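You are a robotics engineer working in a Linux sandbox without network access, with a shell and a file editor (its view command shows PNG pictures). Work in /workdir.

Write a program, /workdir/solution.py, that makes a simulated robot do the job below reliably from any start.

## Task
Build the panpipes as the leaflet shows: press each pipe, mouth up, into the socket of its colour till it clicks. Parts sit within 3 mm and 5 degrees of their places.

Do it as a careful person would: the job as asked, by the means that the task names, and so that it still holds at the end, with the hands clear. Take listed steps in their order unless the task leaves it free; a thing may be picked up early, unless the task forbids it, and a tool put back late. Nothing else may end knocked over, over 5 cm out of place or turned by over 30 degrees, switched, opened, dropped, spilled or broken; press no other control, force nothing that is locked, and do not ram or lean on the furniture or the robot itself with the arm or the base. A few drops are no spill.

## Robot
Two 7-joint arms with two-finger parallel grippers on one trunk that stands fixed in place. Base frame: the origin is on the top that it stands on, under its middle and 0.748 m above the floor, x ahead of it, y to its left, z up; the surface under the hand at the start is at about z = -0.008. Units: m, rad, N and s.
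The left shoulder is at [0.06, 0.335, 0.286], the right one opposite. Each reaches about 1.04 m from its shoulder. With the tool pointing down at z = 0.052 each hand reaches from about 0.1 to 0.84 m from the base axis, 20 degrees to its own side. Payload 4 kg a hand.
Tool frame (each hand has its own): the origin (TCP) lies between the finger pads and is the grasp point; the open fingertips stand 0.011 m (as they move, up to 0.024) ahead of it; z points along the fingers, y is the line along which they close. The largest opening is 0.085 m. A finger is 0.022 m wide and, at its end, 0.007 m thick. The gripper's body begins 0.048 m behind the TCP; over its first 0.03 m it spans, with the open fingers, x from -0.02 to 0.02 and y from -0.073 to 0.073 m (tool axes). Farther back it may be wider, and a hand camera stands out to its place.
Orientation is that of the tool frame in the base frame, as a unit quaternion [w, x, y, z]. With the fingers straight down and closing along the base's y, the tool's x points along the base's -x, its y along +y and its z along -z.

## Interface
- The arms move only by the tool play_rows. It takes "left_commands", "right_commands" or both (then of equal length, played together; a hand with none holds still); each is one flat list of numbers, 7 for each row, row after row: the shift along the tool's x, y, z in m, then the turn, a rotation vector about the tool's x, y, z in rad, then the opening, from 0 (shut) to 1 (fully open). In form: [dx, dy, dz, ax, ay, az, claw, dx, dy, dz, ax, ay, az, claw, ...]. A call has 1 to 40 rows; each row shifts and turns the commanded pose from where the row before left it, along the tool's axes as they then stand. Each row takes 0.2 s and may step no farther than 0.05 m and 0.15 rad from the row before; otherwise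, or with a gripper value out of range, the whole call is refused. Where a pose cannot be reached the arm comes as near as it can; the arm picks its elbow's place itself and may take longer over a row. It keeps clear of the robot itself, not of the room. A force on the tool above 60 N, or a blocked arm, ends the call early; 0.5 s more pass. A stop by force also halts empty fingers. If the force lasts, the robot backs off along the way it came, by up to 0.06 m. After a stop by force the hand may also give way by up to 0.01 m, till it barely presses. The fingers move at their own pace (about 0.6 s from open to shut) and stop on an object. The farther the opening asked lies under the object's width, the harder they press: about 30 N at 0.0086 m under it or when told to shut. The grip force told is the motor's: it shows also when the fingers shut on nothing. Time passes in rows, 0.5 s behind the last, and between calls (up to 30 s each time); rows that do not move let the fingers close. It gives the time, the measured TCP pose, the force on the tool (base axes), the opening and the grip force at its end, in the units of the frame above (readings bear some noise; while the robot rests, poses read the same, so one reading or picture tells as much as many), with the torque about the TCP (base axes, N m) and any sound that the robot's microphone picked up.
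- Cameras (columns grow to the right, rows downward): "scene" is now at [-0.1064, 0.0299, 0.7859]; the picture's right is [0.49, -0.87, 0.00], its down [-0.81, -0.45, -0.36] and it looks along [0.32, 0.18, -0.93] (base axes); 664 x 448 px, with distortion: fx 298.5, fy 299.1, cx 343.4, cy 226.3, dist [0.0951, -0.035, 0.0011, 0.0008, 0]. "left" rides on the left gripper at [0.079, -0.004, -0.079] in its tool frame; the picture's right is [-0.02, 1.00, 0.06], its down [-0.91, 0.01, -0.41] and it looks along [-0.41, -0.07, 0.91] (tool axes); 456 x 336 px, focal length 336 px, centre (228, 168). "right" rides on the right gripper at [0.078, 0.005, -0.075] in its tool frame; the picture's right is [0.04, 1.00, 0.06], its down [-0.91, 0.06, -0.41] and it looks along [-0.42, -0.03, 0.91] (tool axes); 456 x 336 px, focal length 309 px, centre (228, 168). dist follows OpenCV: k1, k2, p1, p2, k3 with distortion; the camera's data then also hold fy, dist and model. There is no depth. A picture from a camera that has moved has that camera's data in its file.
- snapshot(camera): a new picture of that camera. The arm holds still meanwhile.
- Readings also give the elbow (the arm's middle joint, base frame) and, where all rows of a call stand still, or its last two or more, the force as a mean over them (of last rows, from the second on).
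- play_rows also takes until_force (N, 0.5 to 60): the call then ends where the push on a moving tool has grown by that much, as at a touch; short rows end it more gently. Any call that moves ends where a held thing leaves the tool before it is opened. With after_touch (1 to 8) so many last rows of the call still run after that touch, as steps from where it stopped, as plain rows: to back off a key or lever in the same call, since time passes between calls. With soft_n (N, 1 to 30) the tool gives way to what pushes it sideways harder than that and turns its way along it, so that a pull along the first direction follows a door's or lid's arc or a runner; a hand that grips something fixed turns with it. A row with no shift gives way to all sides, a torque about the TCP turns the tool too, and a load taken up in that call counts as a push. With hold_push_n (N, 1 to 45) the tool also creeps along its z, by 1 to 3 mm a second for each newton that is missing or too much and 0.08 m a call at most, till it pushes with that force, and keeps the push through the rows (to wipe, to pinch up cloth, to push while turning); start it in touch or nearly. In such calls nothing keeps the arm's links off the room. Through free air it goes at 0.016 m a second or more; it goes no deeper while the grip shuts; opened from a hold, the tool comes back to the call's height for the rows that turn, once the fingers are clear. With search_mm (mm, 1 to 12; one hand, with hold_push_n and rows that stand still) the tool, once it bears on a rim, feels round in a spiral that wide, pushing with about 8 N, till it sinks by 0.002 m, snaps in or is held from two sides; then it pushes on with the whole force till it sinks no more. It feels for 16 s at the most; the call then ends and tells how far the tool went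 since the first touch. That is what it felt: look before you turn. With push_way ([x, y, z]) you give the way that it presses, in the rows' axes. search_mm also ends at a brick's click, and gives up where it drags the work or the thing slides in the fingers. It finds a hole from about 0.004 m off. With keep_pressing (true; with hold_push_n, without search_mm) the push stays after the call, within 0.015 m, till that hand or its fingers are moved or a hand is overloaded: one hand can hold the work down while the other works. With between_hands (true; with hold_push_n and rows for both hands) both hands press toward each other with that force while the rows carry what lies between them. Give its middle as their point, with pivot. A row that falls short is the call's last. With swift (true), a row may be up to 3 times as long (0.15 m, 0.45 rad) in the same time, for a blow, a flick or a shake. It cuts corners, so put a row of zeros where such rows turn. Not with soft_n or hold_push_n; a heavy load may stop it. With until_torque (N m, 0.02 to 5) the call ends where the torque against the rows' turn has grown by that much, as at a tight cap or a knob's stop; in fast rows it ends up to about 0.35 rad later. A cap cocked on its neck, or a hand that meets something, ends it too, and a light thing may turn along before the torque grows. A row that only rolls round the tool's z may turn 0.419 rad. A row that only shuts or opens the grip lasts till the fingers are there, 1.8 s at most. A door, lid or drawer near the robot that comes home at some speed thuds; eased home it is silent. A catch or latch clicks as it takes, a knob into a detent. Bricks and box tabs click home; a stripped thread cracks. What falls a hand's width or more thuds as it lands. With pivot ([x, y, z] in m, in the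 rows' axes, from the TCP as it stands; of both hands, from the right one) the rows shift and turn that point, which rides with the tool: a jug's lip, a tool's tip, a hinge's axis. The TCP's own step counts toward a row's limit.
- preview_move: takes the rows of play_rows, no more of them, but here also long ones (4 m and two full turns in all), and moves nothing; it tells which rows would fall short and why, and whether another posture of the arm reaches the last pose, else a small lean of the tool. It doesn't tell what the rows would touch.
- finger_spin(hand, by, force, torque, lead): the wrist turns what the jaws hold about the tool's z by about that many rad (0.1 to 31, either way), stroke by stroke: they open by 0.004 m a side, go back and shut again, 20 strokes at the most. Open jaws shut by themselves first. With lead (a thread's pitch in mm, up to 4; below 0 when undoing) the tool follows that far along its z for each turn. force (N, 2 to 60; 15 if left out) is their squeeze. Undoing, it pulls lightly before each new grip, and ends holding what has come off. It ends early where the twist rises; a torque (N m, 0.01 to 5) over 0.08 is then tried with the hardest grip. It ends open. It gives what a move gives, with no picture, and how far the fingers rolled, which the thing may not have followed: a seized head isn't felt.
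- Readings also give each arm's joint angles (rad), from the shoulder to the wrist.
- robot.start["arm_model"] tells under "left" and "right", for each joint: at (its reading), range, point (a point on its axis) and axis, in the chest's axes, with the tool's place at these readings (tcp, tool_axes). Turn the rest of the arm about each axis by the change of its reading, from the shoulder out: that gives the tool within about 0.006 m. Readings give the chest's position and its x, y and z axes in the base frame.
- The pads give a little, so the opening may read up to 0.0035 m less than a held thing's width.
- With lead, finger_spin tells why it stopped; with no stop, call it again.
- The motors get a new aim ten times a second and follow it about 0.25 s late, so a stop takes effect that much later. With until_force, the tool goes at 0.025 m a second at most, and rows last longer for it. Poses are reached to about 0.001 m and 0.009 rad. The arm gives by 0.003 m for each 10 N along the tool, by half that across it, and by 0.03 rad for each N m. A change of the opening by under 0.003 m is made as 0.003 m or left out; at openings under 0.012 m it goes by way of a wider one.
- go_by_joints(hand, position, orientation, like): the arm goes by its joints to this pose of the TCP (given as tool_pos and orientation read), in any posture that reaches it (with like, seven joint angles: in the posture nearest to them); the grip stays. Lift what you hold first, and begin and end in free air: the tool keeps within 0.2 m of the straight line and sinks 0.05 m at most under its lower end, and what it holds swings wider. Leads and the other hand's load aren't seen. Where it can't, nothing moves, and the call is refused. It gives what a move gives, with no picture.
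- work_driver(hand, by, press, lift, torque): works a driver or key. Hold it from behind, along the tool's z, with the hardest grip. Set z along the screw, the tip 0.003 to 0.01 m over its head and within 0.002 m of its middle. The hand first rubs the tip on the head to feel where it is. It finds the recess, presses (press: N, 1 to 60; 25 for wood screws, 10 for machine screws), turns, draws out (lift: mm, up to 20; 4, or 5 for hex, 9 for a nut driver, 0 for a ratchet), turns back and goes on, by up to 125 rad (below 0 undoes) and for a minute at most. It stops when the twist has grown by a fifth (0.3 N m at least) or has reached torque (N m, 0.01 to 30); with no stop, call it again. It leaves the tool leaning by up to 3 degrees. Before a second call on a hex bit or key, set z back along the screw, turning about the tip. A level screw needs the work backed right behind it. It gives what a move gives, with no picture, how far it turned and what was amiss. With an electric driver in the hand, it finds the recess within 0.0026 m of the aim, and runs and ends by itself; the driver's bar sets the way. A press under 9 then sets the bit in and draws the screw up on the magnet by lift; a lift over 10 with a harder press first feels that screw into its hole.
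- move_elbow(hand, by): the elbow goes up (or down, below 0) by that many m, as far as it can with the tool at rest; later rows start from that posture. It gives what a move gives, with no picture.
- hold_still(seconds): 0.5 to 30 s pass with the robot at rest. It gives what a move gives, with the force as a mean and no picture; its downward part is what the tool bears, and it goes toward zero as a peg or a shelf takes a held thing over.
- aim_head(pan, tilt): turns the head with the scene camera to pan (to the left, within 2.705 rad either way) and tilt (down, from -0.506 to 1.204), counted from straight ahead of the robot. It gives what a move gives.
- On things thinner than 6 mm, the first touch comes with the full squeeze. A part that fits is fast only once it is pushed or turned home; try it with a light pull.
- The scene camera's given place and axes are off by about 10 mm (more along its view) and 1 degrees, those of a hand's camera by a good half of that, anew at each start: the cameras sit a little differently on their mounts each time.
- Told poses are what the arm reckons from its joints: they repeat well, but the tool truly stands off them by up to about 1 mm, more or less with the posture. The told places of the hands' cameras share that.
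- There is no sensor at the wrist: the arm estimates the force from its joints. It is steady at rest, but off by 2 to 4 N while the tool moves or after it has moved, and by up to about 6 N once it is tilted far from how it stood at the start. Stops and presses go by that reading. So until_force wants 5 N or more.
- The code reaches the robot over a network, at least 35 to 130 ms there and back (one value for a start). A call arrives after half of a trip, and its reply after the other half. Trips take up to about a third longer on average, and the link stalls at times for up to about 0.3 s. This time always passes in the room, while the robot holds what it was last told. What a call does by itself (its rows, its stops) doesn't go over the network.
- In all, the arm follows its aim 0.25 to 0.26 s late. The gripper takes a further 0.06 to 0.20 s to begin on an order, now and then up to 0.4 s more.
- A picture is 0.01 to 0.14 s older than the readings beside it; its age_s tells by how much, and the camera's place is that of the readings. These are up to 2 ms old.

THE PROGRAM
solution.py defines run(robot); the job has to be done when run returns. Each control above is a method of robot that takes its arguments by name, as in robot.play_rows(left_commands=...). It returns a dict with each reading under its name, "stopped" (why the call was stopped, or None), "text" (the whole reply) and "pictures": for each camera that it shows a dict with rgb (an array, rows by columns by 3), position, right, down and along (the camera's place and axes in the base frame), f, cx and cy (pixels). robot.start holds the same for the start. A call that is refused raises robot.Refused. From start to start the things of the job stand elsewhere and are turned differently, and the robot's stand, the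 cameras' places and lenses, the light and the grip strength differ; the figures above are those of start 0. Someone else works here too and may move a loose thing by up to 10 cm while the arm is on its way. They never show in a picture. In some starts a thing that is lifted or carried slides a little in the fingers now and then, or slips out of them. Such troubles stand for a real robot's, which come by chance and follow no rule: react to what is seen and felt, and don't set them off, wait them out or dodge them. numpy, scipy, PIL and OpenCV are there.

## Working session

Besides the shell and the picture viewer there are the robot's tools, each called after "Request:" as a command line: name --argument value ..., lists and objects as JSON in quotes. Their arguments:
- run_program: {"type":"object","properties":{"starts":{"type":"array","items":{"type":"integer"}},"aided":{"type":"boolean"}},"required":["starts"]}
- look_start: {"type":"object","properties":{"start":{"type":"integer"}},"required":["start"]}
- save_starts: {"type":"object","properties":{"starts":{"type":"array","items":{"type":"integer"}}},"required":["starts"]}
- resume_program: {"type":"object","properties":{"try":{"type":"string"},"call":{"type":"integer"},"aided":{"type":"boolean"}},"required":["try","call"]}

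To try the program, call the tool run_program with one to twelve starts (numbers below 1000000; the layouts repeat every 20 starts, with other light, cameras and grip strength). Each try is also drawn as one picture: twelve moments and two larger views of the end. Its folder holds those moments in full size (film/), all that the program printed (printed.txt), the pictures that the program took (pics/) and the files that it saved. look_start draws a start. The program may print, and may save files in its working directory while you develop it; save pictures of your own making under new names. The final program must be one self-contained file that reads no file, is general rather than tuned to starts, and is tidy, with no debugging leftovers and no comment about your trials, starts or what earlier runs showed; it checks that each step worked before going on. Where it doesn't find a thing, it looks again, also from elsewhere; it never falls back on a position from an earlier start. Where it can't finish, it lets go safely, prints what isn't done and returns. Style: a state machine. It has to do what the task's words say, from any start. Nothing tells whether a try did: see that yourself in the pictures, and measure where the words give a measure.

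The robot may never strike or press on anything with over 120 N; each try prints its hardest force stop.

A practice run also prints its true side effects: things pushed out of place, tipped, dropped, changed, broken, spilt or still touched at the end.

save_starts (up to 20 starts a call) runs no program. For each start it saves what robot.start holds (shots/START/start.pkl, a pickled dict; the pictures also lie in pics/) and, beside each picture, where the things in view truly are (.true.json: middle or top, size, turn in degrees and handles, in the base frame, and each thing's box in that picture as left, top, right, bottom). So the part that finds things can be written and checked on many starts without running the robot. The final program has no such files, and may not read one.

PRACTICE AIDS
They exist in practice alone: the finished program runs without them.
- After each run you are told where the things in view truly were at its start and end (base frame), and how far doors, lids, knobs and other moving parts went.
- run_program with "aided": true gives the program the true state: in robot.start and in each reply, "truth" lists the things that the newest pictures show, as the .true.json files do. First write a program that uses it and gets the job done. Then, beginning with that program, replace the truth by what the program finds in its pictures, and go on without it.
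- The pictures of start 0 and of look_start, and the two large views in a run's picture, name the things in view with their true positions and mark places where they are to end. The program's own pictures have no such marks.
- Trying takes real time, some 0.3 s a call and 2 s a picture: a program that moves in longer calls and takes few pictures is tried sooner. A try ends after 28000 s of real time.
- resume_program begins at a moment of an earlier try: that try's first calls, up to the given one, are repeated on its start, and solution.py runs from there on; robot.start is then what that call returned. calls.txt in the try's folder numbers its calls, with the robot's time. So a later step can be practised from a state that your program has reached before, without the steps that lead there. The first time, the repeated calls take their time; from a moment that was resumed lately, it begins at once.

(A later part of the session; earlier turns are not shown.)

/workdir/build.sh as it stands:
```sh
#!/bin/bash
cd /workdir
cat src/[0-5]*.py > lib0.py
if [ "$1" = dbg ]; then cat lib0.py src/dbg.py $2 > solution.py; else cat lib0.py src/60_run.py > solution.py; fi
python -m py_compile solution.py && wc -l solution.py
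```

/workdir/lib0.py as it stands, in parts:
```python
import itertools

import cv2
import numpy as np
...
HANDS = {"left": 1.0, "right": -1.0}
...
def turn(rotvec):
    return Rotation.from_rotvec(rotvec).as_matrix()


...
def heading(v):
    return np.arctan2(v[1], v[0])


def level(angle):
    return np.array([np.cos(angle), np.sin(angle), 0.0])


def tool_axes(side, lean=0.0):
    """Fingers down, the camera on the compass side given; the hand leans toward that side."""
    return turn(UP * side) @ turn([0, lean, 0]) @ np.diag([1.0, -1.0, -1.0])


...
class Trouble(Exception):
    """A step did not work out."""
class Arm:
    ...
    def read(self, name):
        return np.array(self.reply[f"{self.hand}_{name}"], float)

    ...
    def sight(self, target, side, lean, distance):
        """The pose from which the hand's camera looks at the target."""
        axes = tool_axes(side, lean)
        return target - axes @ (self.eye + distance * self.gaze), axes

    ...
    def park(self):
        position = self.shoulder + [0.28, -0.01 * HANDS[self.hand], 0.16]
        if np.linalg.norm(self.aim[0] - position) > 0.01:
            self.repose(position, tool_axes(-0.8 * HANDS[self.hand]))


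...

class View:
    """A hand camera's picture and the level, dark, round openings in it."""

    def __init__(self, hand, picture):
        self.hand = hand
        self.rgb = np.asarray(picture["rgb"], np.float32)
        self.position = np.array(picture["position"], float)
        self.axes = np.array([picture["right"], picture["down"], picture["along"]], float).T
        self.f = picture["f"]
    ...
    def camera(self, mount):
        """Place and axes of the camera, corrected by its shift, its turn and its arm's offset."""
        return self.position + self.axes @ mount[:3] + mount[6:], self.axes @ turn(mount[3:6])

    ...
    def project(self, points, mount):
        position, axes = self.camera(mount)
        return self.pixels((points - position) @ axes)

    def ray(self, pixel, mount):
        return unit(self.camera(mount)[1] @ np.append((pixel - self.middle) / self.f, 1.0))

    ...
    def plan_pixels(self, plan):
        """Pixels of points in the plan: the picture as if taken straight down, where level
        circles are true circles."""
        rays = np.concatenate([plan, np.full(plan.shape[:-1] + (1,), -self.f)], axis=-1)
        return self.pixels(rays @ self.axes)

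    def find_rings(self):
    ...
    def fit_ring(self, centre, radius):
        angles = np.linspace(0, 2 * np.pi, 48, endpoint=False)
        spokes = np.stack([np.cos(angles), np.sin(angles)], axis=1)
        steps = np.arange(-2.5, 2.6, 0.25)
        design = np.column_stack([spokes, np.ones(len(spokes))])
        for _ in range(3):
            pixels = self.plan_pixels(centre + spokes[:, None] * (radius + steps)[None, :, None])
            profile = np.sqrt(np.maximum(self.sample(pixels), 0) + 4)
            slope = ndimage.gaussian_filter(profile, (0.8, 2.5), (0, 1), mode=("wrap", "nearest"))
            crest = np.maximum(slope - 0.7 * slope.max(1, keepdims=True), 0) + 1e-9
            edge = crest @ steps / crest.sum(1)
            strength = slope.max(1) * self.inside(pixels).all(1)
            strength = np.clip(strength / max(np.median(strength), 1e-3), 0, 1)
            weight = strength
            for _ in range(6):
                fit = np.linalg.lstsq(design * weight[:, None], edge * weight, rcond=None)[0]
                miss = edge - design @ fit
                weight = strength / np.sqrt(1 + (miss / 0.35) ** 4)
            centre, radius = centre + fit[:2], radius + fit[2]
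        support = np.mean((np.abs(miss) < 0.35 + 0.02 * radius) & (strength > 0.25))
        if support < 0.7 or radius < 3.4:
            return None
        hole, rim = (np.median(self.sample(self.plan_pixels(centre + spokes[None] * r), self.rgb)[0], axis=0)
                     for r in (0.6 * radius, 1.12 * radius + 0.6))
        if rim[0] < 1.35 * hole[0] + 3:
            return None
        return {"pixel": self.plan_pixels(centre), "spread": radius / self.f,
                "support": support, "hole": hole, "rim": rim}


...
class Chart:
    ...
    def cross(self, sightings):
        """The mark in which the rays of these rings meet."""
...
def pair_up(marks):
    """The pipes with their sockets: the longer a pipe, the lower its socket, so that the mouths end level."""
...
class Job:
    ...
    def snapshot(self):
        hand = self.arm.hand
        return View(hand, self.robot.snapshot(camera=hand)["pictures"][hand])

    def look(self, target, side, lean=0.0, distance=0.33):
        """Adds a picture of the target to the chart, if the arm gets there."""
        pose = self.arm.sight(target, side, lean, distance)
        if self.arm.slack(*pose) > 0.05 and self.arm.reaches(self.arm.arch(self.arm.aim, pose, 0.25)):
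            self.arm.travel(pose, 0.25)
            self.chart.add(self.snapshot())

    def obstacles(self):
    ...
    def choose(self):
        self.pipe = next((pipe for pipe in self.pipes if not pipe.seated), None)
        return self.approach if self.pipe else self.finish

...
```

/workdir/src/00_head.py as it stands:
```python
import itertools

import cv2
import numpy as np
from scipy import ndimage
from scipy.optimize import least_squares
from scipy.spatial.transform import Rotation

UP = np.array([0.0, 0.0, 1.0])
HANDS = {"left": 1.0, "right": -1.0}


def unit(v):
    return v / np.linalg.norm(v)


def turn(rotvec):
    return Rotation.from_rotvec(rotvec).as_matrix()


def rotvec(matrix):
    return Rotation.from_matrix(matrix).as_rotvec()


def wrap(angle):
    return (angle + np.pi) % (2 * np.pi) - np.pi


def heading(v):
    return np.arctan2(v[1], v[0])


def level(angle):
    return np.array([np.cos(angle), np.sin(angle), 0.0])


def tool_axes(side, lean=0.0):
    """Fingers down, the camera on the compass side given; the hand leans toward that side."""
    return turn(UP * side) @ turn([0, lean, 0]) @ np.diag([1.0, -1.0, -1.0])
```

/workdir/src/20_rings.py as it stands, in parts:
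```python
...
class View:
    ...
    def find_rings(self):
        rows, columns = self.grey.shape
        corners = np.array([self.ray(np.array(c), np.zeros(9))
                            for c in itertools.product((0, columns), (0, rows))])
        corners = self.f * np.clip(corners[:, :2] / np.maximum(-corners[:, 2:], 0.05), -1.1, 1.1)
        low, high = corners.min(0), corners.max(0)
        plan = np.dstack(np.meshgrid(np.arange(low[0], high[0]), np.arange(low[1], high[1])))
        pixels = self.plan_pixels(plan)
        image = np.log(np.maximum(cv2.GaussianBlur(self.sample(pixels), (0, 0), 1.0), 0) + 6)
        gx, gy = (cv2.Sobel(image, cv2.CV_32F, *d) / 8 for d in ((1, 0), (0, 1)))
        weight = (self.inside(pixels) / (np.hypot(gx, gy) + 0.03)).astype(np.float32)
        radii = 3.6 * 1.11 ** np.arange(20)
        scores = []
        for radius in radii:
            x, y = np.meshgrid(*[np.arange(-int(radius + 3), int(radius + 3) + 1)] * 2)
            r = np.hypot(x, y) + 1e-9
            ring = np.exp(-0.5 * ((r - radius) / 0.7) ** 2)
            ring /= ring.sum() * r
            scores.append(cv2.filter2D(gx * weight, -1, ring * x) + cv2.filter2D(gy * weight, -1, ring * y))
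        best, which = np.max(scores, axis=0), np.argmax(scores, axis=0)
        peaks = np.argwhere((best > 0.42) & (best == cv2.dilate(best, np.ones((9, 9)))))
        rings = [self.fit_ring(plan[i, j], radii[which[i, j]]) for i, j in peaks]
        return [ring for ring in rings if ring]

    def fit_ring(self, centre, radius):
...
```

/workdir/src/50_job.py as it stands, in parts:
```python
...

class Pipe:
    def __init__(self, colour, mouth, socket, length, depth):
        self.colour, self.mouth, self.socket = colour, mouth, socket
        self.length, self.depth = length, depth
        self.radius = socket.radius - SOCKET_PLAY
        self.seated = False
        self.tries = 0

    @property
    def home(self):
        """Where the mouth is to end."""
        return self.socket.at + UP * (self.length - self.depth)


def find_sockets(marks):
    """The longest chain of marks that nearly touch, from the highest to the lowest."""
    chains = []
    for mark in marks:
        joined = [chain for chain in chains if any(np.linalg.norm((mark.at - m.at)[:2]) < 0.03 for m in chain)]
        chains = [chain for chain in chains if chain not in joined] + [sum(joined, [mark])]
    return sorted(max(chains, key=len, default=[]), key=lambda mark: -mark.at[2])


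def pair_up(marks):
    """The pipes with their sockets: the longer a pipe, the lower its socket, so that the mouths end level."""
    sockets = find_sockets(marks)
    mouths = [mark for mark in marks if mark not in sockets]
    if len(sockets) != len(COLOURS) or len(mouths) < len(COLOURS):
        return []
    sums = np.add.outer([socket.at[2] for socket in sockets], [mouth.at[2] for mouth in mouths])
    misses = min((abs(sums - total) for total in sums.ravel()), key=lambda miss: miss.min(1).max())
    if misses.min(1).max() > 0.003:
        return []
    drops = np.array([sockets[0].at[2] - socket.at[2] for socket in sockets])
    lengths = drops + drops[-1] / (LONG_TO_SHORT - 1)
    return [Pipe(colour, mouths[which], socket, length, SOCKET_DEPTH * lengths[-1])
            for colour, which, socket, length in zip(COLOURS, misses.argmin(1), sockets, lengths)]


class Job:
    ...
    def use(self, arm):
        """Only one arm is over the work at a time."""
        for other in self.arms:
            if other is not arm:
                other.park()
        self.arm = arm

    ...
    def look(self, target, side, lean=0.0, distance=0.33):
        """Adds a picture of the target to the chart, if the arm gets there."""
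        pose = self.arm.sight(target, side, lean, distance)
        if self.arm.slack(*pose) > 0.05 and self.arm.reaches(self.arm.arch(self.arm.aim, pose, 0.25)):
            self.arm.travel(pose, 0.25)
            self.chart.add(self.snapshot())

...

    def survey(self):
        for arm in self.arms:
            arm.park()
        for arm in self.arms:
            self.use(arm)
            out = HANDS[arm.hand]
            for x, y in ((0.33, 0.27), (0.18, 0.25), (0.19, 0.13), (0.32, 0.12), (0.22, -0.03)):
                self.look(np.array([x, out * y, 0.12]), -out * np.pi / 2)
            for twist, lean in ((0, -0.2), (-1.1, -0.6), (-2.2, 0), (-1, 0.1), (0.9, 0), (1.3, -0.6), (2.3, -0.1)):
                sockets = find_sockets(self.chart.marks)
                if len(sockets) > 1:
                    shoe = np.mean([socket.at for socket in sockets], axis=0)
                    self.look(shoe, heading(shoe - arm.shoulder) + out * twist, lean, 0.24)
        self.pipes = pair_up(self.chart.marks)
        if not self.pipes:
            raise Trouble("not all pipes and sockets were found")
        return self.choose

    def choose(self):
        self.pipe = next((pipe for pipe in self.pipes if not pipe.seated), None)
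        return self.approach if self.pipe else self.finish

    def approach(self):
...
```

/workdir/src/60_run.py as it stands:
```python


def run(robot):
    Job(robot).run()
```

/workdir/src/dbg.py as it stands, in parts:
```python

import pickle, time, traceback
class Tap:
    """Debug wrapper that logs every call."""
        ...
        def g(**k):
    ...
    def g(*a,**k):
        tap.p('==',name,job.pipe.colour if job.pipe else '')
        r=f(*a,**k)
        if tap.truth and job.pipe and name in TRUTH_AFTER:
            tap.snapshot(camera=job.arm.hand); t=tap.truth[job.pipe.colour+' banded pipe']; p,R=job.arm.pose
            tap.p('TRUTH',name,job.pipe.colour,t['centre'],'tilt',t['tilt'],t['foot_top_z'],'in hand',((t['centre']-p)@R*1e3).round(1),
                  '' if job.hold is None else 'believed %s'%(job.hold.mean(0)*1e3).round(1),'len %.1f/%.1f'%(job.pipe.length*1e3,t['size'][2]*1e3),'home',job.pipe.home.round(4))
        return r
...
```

```bash
cd /workdir && cat > src/30_chart.py <<'E'


class Mark:
    """A level round opening in the room, a pipe's mouth or a socket, and the rings that show it."""

    def __init__(self, at, radius, rings):
        self.at, self.radius, self.rings = at, radius, rings


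class Chart:
    """The marks seen so far, fitted together with the errors of both cameras' mounts."""

    def __init__(self):
        self.mounts = {hand: np.zeros(9) for hand in HANDS}
        self.doubt = {hand: 0.02 for hand in HANDS}
        self.covariance = np.diag(np.tile(np.repeat([0.005, 0.008, 0.0006], 3), 2) ** 2)
        self.clear()

    def clear(self):
        """Forgets the marks, but not what they told about the mounts."""
        self.rings, self.marks = [], []
        self.prior = np.concatenate(list(self.mounts.values())), np.linalg.cholesky(np.linalg.inv(self.covariance))

    def rays(self, rings):
        origins = [ring.view.camera(self.mounts[ring.view.hand])[0] for ring in rings]
        rays = [ring.view.ray(ring.pixel, self.mounts[ring.view.hand]) for ring in rings]
        return np.reshape(origins, (-1, 3)), np.reshape(rays, (-1, 3)), np.array([ring.spread for ring in rings])

    def misses(self, points, radii, rings):
        """For each opening and ring: how far the ring's ray passes the opening, if their sizes agree."""
        origins, rays, spreads = self.rays(rings)
        offsets = points[:, None] - origins
        sizes = -offsets[..., 2] * spreads / radii[:, None]
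        return np.where(abs(sizes - 1) < 0.17, np.linalg.norm(np.cross(offsets, rays), axis=2), 1.0)

    def crossings(self, hands):
        """Pairs of one hand's rings that may show the same opening, with its place and radius."""
        origins, rays, spreads = self.rays(self.rings)
        clean = np.array([ring.support > 0.8 for ring in self.rings])
        pairs = np.argwhere(np.triu((hands[:, None] == hands) & (rays @ rays.T < 0.985) & np.outer(clean, clean)))
        points = meeting_point(origins[pairs], rays[pairs])
        offsets = points[:, None] - origins[pairs]
        radii = -offsets[..., 2] * spreads[pairs]
        sound = ((np.linalg.norm(np.cross(offsets, rays[pairs]), axis=2).max(1) < 0.002)
                 & (points[:, 2] > 0.01) & (points[:, 2] < 0.25)
                 & (radii.min(1) > 0.0035) & (radii.max(1) < np.minimum(0.014, 1.15 * radii.min(1))))
        return pairs[sound], points[sound], radii[sound].mean(1)

    def gather(self):
        """Shares out the rings: the crossing that most free rings agree on takes them first."""
        hands = np.array([ring.view.hand for ring in self.rings])
        doubts = np.array([self.doubt[hand] for hand in hands])
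        pairs, points, radii = self.crossings(hands)
        seeds = pairs[:, 0]
        misses = self.misses(points, radii, self.rings)
        votes = np.maximum(0, 1 - misses / 0.003) * (hands[seeds, None] == hands)
        owners, apart = np.full(len(hands), -1), np.ones(len(pairs), bool)
        while (scores := apart * (owners[pairs] < 0).all(1) * (votes @ (owners < 0))).any():
            best = scores.argmax()
            owners[(votes[best] > 0) & (owners < 0)] = best
            room = np.where(hands[seeds] == hands[seeds[best]], 0.013, max(0.013, doubts.max()))
            apart &= np.linalg.norm((points - points[best])[:, :2], axis=1) > room

        # rings that are off by no more than a mount's error join wherever only one pairing is possible
        chosen = np.unique(owners[owners >= 0])
        near = misses[chosen] < np.maximum(doubts[seeds[chosen], None], doubts)
        together = np.array([[one.view is other.view for one in self.rings] for other in self.rings], int)
        for mark, ring in np.argwhere(near & (near @ together == 1) & (near.sum(0) == 1) & (owners < 0)):
            owners[ring] = chosen[mark]
        self.marks = [Mark(points[i], radii[i], list(itertools.compress(self.rings, owners == i))) for i in chosen]

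    def adjust(self):
        """Bundle adjustment of the marks and the mounts."""
        which, rings = zip(*[(i, ring) for i, mark in enumerate(self.marks) for ring in mark.rings])
        hands = [list(HANDS).index(ring.view.hand) for ring in rings]
        positions, axes = np.array([ring.view.position for ring in rings]), np.array([ring.view.axes for ring in rings])
        seen = np.array([(ring.pixel - ring.view.middle) / ring.view.f for ring in rings])
        weights = np.array([[ring.view.f / (0.3 + 3 * (1 - ring.support))] for ring in rings])

        def misses(x):
            mounts, points = x[:18].reshape(2, 9), x[18:].reshape(-1, 3)[list(which)]
            rays = np.einsum("ni,nij->nj", points - positions - mounts[hands, 6:], axes) - mounts[hands, :3]
            rays = np.einsum("ni,nij->nj", rays, turn(mounts[:, 3:6])[hands])
            miss = ((rays[:, :2] / rays[:, 2:] - seen) * weights).ravel()
            return np.append(miss / (1 + (miss / 2) ** 2) ** 0.25, (x[:18] - self.prior[0]) @ self.prior[1])

        fit = least_squares(misses, np.concatenate([*self.mounts.values(), *[mark.at for mark in self.marks]]),
                            x_scale=0.005, max_nfev=30)
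        self.covariance = np.linalg.pinv(fit.jac.T @ fit.jac)[:18, :18]
        aim_error = np.array([[1, 0, 0, 0, 0.25, 0], [0, 1, 0, -0.25, 0, 0], [0, 0, 0.4, 0, 0, 0.1]])
        for i, hand in enumerate(HANDS):
            self.mounts[hand] = fit.x[9 * i:9 * i + 9]
            block = self.covariance[9 * i:9 * i + 6, 9 * i:9 * i + 6]
            self.doubt[hand] = min(0.02, 0.003 + 3 * np.sqrt(np.trace(aim_error @ block @ aim_error.T)))
        for mark, at in zip(self.marks, fit.x[18:].reshape(-1, 3)):
            origins, _, spreads = self.rays(mark.rings)
            mark.at, mark.radius = at, np.median(spreads * (origins[:, 2] - at[2]))

    def add(self, view):
        self.rings += view.find_rings()
        for _ in range(2 if self.rings else 0):
            self.gather()
            if self.marks:
                self.adjust()

    def confirm(self, mark, view):
        """Tells whether the picture shows the mark in its place, and refines the place by it."""
        rings = view.find_rings()
        misses = self.misses(mark.at[None], np.array([mark.radius]), rings)[0]
        if misses.min(initial=1.0) > 0.004:
            return False
        mark.rings.append(rings[misses.argmin()])
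        origins, rays, _ = self.rays(mark.rings)
        mark.at = meeting_point(origins, rays, 1 / np.sum((origins - mark.at) ** 2, axis=1))
        return True
E
python - <<'E'
p='src/20_rings.py'; s=open(p).read()
s=s.replace('''        return {"pixel": self.plan_pixels(centre), "spread": radius / self.f,
                "support": support, "hole": hole, "rim": rim}
''','''        return Ring(self, self.plan_pixels(centre), radius / self.f, support)
''')
s=s.replace('''class View:''','''Ring = namedtuple("Ring", "view pixel spread support")      # spread: radius for each metre of height


class View:''')
open(p,'w').write(s)
p='src/00_head.py'; s=open(p).read()
s=s.replace("import itertools\n","import itertools\nfrom collections import namedtuple\n")
s=s.replace('''def tool_axes(''','''def meeting_point(origins, rays, weights=1.0):
    """The point nearest to a bundle of rays."""
    across = (np.eye(3) - rays[..., :, None] * rays[..., None, :]) * np.asarray(weights)[..., None, None]
    return np.linalg.solve(across.sum(-3), (across @ origins[..., None]).sum(-3))[..., 0]


def tool_axes(''')
open(p,'w').write(s)
p='src/50_job.py'; s=open(p).read()
s=s.replace('''                self.chart.add(self.snapshot())
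                self.take,''','''                if not self.chart.confirm(self.pipe.mouth, self.snapshot()):
                    print("unconfirmed", self.pipe.colour)
                self.take,''')
open(p,'w').write(s)
E
./build.sh dbg
cat > t_chart.py <<'E'
import pickle,sys,time,json,re,os
from lib0 import *
from multiprocessing import Pool
np.set_printoptions(suppress=True,linewidth=200)
def load(d):
    log=pickle.load(open(d+'/log.pkl','rb'));T={t['name']:t for t in log[0][2].get('truth',[])}
    n=10**6
    if os.path.exists(d+'/dbg.txt'):
        m=re.search(r'== choose.*?# (\d+)',open(d+'/dbg.txt').read(),re.S)
        if m: n=int(m.group(1))
    return log,T,[View(k['camera'],r['pictures'][k['camera']]) for nm,k,r in log[:n] if nm=='snapshot' and k['camera']!='scene']
def one(d):
    log,T,V=load(d);c=Chart();t=time.time();o=[];out=[]
    for v in V:
        c.add(v);o.append('%s%d/%.0f'%(v.hand[0],len(c.marks),c.doubt[v.hand]*1e3))
    out.append(d+' '+' '.join(o)+' t %.1f paired %d'%(time.time()-t,len(pair_up(c.marks))))
    if VERB:
     for h in HANDS: out.append(h+str((c.mounts[h]*1e3).round(1)))
     for m in sorted(c.marks,key=lambda m:m.at[1]):
        e=np.array([g.view.project(m.at,c.mounts[g.view.hand])-g.pixel for g in m.rings]);s=''
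        if T:
          sh=T['panpipe shoe'];u=level(np.radians(sh['yaw']));L=T['red banded pipe']['size'][2]
          n=min([n for n in T if 'banded' in n],key=lambda n:np.linalg.norm(m.at[:2]-T[n]['centre'][:2]))
          dd=m.at-[*T[n]['centre'][:2],T[n]['foot_top_z'][1]]
          if np.linalg.norm(dd)<.02: s=f"{n[:6]} err {(dd*1e3).round(1)} r/R {2*m.radius/T[n]['size'][0]:.2f}"
          else:
            q=m.at-sh['centre'];s=f"along/L {q@u/L:.3f} across {np.cross(u,q)[2]*1e3:.1f} belowtop/L {(sh['foot_top_z'][1]-m.at[2])/L:.3f} r/L {m.radius/L:.4f}"
        out.append('   %s r %.1f n %s rms %.2f %s'%((m.at*1e3).round(1),m.radius*1e3,''.join(g.view.hand[0] for g in m.rings),np.sqrt((e**2).mean()),s))
    return '\n'.join(out)
VERB=sys.argv[1]=='-v' if len(sys.argv)>1 else False
if __name__=='__main__':
    with Pool(os.cpu_count()) as p:
        for o in p.imap(one,[a for a in sys.argv[1:] if a!='-v']): print(o)
E
nproc; python --version; OMP_NUM_THREADS=1 python t_chart.py -v runs/010_start2; OMP_NUM_THREADS=1 python t_chart.py runs/010_start{0,1} runs/007_start{0,1,3,12}
```

```text
808 solution.py
2
Python 3.13.15
runs/010_start2 l0/20 l3/20 l4/20 l7/20 l7/20 l8/13 l10/5 l10/4 l10/4 l10/4 l10/4 l10/4 r10/20 r13/20 r13/8 r13/7 r14/7 r15/6 r15/4 r15/4 r15/4 r15/4 r14/4 r16/4 t 16.5 paired 0
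left[-4.1 -1.4  8.3  3.1 -3.  -4.8  0.4  0.2 -0.4]
right[ -8.9   0.   -7.2   4.5   1.9 -11.5  -0.4  -0.2   0.4]
   [ 273.5 -226.8  144. ] r 6.2 n rrrr rms 0.14 yellow err [0.5 0.2 0. ] r/R 0.65
   [ 222.7 -219.   159.6] r 6.7 n rrr rms 0.10 orange err [ 0.7  0.  -0.4] r/R 0.71
   [ 172.  -211.   101.1] r 4.4 n rrrr rms 0.21 purple err [-0.  -0.  -0.9] r/R 0.59
   [196.9 -81.8  47. ] r 11.3 n ll rms 0.49 along/L 0.455 across -2.9 belowtop/L 0.413 r/L 0.0658
   [202.2 -69.6 117.2] r 8.3 n llllllrrrrrrrrr rms 0.20 along/L 0.380 across 0.4 belowtop/L 0.005 r/L 0.0483
   [218.5 -60.9  74.4] r 10.3 n ll rms 0.28 along/L 0.315 across 15.2 belowtop/L 0.253 r/L 0.0598
   [205.1 -50.3 106.7] r 8.7 n llllllrrrrrrrrrr rms 0.19 along/L 0.266 across 0.3 belowtop/L 0.066 r/L 0.0506
   [208.3 -30.2  94.9] r 9.0 n lllllllllrrrrrrrrrr rms 0.22 along/L 0.148 across 0.3 belowtop/L 0.135 r/L 0.0523
   [211.5  -9.2  81.6] r 9.4 n llllllllrrrrrrrrrr rms 0.17 along/L 0.024 across 0.2 belowtop/L 0.212 r/L 0.0546
   [214.9  12.4  74.3] r 9.8 n llllllllllrrrrrrrrrr rms 0.18 along/L -0.103 across 0.1 belowtop/L 0.254 r/L 0.0567
   [218.3  35.   58.5] r 10.1 n llllllllrrrrrr rms 0.16 along/L -0.236 across -0.1 belowtop/L 0.346 r/L 0.0585
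   [221.9  58.3  40.8] r 10.5 n lllllrrrrrrr rms 0.24 along/L -0.373 across -0.1 belowtop/L 0.449 r/L 0.0613
   [388.2 181.1 177.2] r 6.8 n lll rms 0.29 red ba err [ 0.2  0.1 -0.8] r/R 0.68
   [337.4 188.9 135.8] r 5.6 n llll rms 0.45 green  err [ 0.4  0.9 -1.2] r/R 0.62
   [286.3 196.5 123.5] r 4.9 n llll rms 0.18 teal b err [ 0.3  0.5 -0.5] r/R 0.57
   [235.6 204.2 111.6] r 4.5 n llll rms 0.15 blue b err [-0.4  0.2 -0.4] r/R 0.56
runs/010_start0 l0/20 l3/20 l4/20 l6/20 l6/20 r6/20 r9/20 r9/19 r11/19 r11/19 r13/11 r13/4 r13/4 r14/4 r14/4 r14/4 t 11.8 paired 7
runs/010_start1 l0/20 l4/20 l4/20 l7/20 l8/20 l10/13 l10/5 l11/4 l11/4 l11/4 l11/4 l11/4 r11/20 r14/20 r14/9 r14/7 r14/7 r14/6 r14/4 r14/4 r14/4 r14/4 r15/4 r15/4 t 17.4 paired 0
runs/007_start0 l0/20 l3/20 l3/20 l4/20 l6/17 l8/7 l10/4 l10/4 l10/4 l10/4 r10/20 r13/7 r13/7 r13/7 r13/6 r15/4 r15/4 r15/4 r14/4 r15/4 t 15.3 paired 0
runs/007_start1 l0/20 l4/20 l5/20 l6/20 l6/14 l9/6 l11/4 l11/4 l11/4 l11/4 l11/4 r11/20 r14/8 r14/7 r14/7 r14/6 r14/4 r14/4 r14/4 r14/4 r15/4 r16/4 t 16.3 paired 0
runs/007_start3 l0/20 l3/20 l4/20 l4/20 l6/14 l9/6 l10/5 l10/5 l10/5 l11/5 l14/5 r15/20 r18/20 r18/8 r19/7 r19/6 r19/6 r19/5 r19/5 r19/5 r19/5 r20/4 t 17.4 paired 0
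runs/007_start12 l0/20 l4/20 l4/20 l4/20 l9/19 l9/6 l11/4 l11/4 l11/4 l11/4 r11/20 r14/9 r14/7 r14/7 r14/6 r16/4 r16/4 r17/4 r16/3 r16/3 t 16.8 paired 0
```

```bash
cd /workdir && python - <<'E'
p='src/30_chart.py'; s=open(p).read()
s=s.replace('''        owners, apart = np.full(len(hands), -1), np.ones(len(pairs), bool)
        while (scores := apart * (owners[pairs] < 0).all(1) * (votes @ (owners < 0))).any():
            best = scores.argmax()
            owners[(votes[best] > 0) & (owners < 0)] = best
            room = np.where(hands[seeds] == hands[seeds[best]], 0.013, max(0.013, doubts.max()))
            apart &= np.linalg.norm((points - points[best])[:, :2], axis=1) > room
''','''        owners, possible = np.full(len(hands), -1), np.ones(len(pairs), bool)
        while possible.any():
            best = np.argmax(possible * (votes @ (owners < 0)))
            owners[(votes[best] > 0) & (owners < 0)] = best
            room = np.where(hands[seeds] == hands[seeds[best]], 0.013, max(0.013, doubts.max()))
            possible &= np.linalg.norm((points - points[best])[:, :2], axis=1) > room
            possible &= (misses[best][pairs] > 0.006).all(1)
''')
open(p,'w').write(s)
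p='src/20_rings.py'; s=open(p).read()
s=s.replace('''        rings = [self.fit_ring(plan[i, j], radii[which[i, j]]) for i, j in peaks]
        return [ring for ring in rings if ring]
''','''        rings = sorted(filter(None, [self.fit_ring(plan[i, j], radii[which[i, j]]) for i, j in peaks]),
                       key=lambda ring: -ring.support)
        return [ring for i, ring in enumerate(rings)
                if all(np.linalg.norm(ring.pixel - better.pixel) > 5 for better in rings[:i])]
''')
open(p,'w').write(s)
E
./build.sh dbg;  OMP_NUM_THREADS=1 python t_chart.py -v runs/007_start{3,12}; OMP_NUM_THREADS=1 python t_chart.py runs/010_start{0,1,2} runs/007_start{0,1}
```

```text
811 solution.py
runs/007_start3 l0/20 l3/20 l4/20 l4/20 l6/14 l9/5 l9/4 l9/4 l10/4 l10/4 l10/4 r10/20 r13/9 r13/7 r14/7 r14/6 r14/4 r14/4 r14/4 r14/4 r14/4 r14/3 t 15.5 paired 7
left[-0.7  2.4  9.5  5.8  8.1  7.9  0.   0.2 -0.3]
right[-6.3 -3.2 -2.4 -7.1  7.7 -6.4 -0.  -0.2  0.3]
   [ 263.8 -257.2  189.6] r 8.0 n rr rms 0.06 red ba err [-0.2  0.8 -0.4] r/R 0.73
   [ 209.7 -244.9  170.1] r 7.4 n rr rms 0.00 orange err [-0.3  0.1 -0.9] r/R 0.71
   [ 155.9 -232.4  107.2] r 5.3 n rr rms 0.06 purple err [-0.1  0.6 -0.8] r/R 0.63
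   [198.7 -99.5 125.2] r 9.2 n llllllllrrrrrrrrr rms 0.26 along/L 0.381 across -0.4 belowtop/L -0.001 r/L 0.0496
   [203.5 -78.9 114. ] r 9.6 n lllllllllrrrrrrrrrr rms 0.24 along/L 0.267 across -0.5 belowtop/L 0.060 r/L 0.0521
   [208.4 -57.5 101.3] r 10.0 n lllllllrrrrrrrrrr rms 0.22 along/L 0.148 across -0.5 belowtop/L 0.128 r/L 0.0542
   [213.5 -35.3  87.1] r 10.4 n lllllllrrrrrrrrrr rms 0.21 along/L 0.025 across -0.5 belowtop/L 0.205 r/L 0.0563
   [218.7 -12.3  79.3] r 10.8 n llllllllrrrrrrrrr rms 0.25 along/L -0.103 across -0.6 belowtop/L 0.247 r/L 0.0583
   [224.2  11.6  62.2] r 11.2 n llllllrrrrrrr rms 0.29 along/L -0.236 across -0.6 belowtop/L 0.340 r/L 0.0604
   [229.9  36.3  43.3] r 11.7 n llllrrrrrr rms 0.28 along/L -0.373 across -0.6 belowtop/L 0.441 r/L 0.0634
   [409.7 140.3 145.6] r 6.9 n llr rms 0.12 green  err [-0.3  0.3 -0.4] r/R 0.73
   [355.6 152.6 153.7] r 7.4 n lllr rms 0.16 yellow err [-0.4  0.6 -0.3] r/R 0.74
   [301.5 165.1 119. ] r 6.0 n lllr rms 0.19 blue b err [-0.5  0.1 -0. ] r/R 0.71
   [247.5 177.4 131.9] r 6.4 n lllr rms 0.19 teal b err [-0.5  0.4 -0.1] r/R 0.72
runs/007_start12 l0/20 l4/20 l4/20 l4/20 l9/19 l9/6 l11/4 l11/4 l11/4 l11/4 r11/20 r14/9 r14/7 r14/7 r14/6 r14/4 r14/4 r14/4 r14/3 r14/3 t 15.9 paired 7
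left[ -6.4   4.9  -4.8  -0.7  -2.7 -11.5  -0.   -0.1  -0.3]
right[-3.8  0.2  2.1 -0.9  0.5  2.4  0.   0.1  0.3]
   [ 212.8 -228.1  155.3] r 7.4 n rr rms 0.21 yellow err [-0.2 -0.1 -0.7] r/R 0.74
   [ 158.5 -224.9  172.3] r 7.8 n rr rms 0.21 orange err [-0.5  0.1 -0.7] r/R 0.78
   [ 104.3 -221.5  110.9] r 5.7 n rr rms 0.21 purple err [-0.7  0.5 -0.1] r/R 0.71
   [123.7 -82.5 127.9] r 9.1 n lllllllrrrrrrrrr rms 0.34 along/L 0.382 across 0.4 belowtop/L 0.001 r/L 0.0503
   [124.9 -61.8 116.7] r 9.5 n llllllllrrrrrrrrr rms 0.31 along/L 0.269 across 0.4 belowtop/L 0.062 r/L 0.0524
   [126.1 -40.3 103.9] r 10.0 n lllllllrrrrrrrrr rms 0.29 along/L 0.150 across 0.5 belowtop/L 0.132 r/L 0.0547
   [127.4 -18.   90.1] r 10.4 n llllllrrrrrrrrr rms 0.27 along/L 0.027 across 0.7 belowtop/L 0.208 r/L 0.0569
   [128.7   5.2  82.5] r 10.8 n llllllllrrrrrrrr rms 0.22 along/L -0.100 across 0.7 belowtop/L 0.250 r/L 0.0592
   [130.   29.1  66. ] r 11.2 n lllllrrrrr rms 0.20 along/L -0.232 across 0.8 belowtop/L 0.341 r/L 0.0614
   [131.4  53.9  47.4] r 11.6 n lllllrrrrr rms 0.21 along/L -0.368 across 0.9 belowtop/L 0.443 r/L 0.0638
   [289.4 188.5 191.4] r 8.3 n llr rms 0.18 red ba err [ 0.4 -0.5 -0.6] r/R 0.79
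   [235.2 191.5 148.3] r 6.9 n lllr rms 0.15 green  err [ 0.2 -0.5 -0.7] r/R 0.72
   [180.9 194.5 121.5] r 6.0 n lllr rms 0.13 blue b err [ 0.9 -0.5 -0.5] r/R 0.70
   [126.6 197.4 134. ] r 6.3 n llr rms 0.24 teal b err [ 0.6  0.4 -1. ] r/R 0.70
runs/010_start0 l0/20 l3/20 l4/20 l6/20 l6/20 r6/20 r9/20 r9/19 r11/19 r11/19 r13/11 r13/4 r13/4 r14/4 r14/4 r14/4 t 11.1 paired 7
runs/010_start1 l0/20 l4/20 l4/20 l7/20 l8/20 l10/13 l10/5 l11/4 l11/4 l11/4 l11/4 l11/4 r11/20 r14/20 r14/9 r14/7 r14/7 r14/6 r14/4 r14/4 r14/4 r14/4 r14/4 r14/4 t 16.7 paired 7
runs/010_start2 l0/20 l3/20 l4/20 l7/20 l7/20 l8/13 l10/5 l10/4 l10/4 l10/4 l10/4 l10/4 r10/20 r13/20 r13/8 r13/7 r13/7 r14/6 r14/4 r14/4 r14/4 r14/4 r14/4 r14/4 t 16.3 paired 7
runs/007_start0 l0/20 l3/20 l3/20 l4/20 l6/17 l8/7 l10/4 l10/4 l10/4 l10/4 r10/20 r13/7 r13/7 r13/7 r13/6 r13/4 r13/4 r13/4 r13/4 r13/4 t 14.6 paired 0
runs/007_start1 l0/20 l4/20 l5/20 l6/20 l6/14 l9/6 l11/4 l11/4 l11/4 l11/4 l11/4 r11/20 r14/8 r14/7 r14/7 r14/6 r14/4 r14/4 r14/4 r14/4 r14/4 r14/4 t 15.9 paired 7
```

```bash
cd /workdir && python - <<'E'
p='src/50_job.py'; s=open(p).read()
a=s.index('def find_sockets'); b=s.index('def pair_up')
s=s[:a]+'''def find_sockets(marks):
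    """The most marks that nearly touch each other in a straight, falling row; the highest first."""
    marks = sorted(marks, key=lambda mark: -mark.at[2])
    rows = []
    for high, low in itertools.combinations(marks, 2):
        span = low.at - high.at
        offsets = np.array([mark.at for mark in marks]) - high.at
        shares = offsets[:, :2] @ span[:2] / (span[:2] @ span[:2])
        on_line = np.all(abs(offsets - np.outer(np.clip(shares, 0, 1), span)) < [0.003, 0.003, 0.012], axis=1)
        steps = np.diff(shares[on_line]) * np.linalg.norm(span[:2])
        if np.all((steps > 0) & (steps < 0.03)):
            rows.append(list(itertools.compress(marks, on_line)))
    return max(rows, key=len, default=[])


'''+s[b:]
a=s.index('    def survey'); b=s.index('    def choose')
s=s[:a]+'''    def survey(self):
        for arm in self.arms:
            arm.park()
        for side, targets in SURVEYS:
            for arm in self.arms:
                self.use(arm)
                out = HANDS[arm.hand]
                for x, y in targets:
                    self.look(np.array([x, out * y, 0.12]), out * side)
                for twist, lean in ROUND_THE_SHOE:
                    sockets = (find_sockets(self.chart.marks)
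                               or [mark for mark in self.chart.marks if mark.radius > 0.008 and mark.at[2] < 0.14])
                    if sockets:
                        shoe = np.append(np.median([socket.at[:2] for socket in sockets], axis=0), 0.09)
                        self.look(shoe, heading(shoe - arm.shoulder) + out * twist, lean, 0.24)
            self.pipes = pair_up(self.chart.marks)
            if self.pipes and max(self.chart.doubt.values()) < 0.005:
                return self.choose
            print("looking again")
        raise Trouble("not all pipes and sockets were found")

'''+s[b:]
s=s.replace('''

class Pipe:''','''
# rounds of looking: the camera's side and the places looked at, mirrored for the right hand
SURVEYS = ((-1.57, ((0.33, 0.27), (0.18, 0.25), (0.19, 0.13), (0.32, 0.12), (0.22, -0.03))),
           (-1.2, ((0.40, 0.33), (0.26, 0.33), (0.13, 0.19), (0.26, 0.19), (0.40, 0.18), (0.28, 0.04), (0.15, 0.04))),
           (-0.3, ((0.36, 0.30), (0.20, 0.28), (0.10, 0.20), (0.24, 0.16), (0.36, 0.14), (0.26, 0.0), (0.14, 0.0))))
ROUND_THE_SHOE = ((0, -0.2), (-1.1, -0.6), (-2.2, 0), (-1, 0.1), (0.9, 0), (1.3, -0.6), (2.3, -0.1))   # twist, lean


class Pipe:''',1)
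s=s.replace('''        pose = self.arm.sight(target, side, lean, distance)
''','''        position, axes = self.arm.sight(target, side, lean, distance)
        pose = np.append(position[:2], max(position[2], 0.24)), axes
''')
open(p,'w').write(s)
p='src/dbg.py'; s=open(p).read()
s=s.replace("import pickle, time, traceback","import pickle, time, traceback\nnp.set_printoptions(suppress=True,linewidth=200)")
open(p,'w').write(s)
E
./build.sh dbg; OMP_NUM_THREADS=1 python t_chart.py runs/010_start{0,2}
```

```text
828 solution.py
runs/010_start0 l0/20 l3/20 l4/20 l6/20 l6/20 r6/20 r9/20 r9/19 r11/19 r11/19 r13/11 r13/4 r13/4 r14/4 r14/4 r14/4 t 11.2 paired 7
runs/010_start2 l0/20 l3/20 l4/20 l7/20 l7/20 l8/13 l10/5 l10/4 l10/4 l10/4 l10/4 l10/4 r10/20 r13/20 r13/8 r13/7 r13/7 r14/6 r14/4 r14/4 r14/4 r14/4 r14/4 r14/4 t 15.7 paired 7
```

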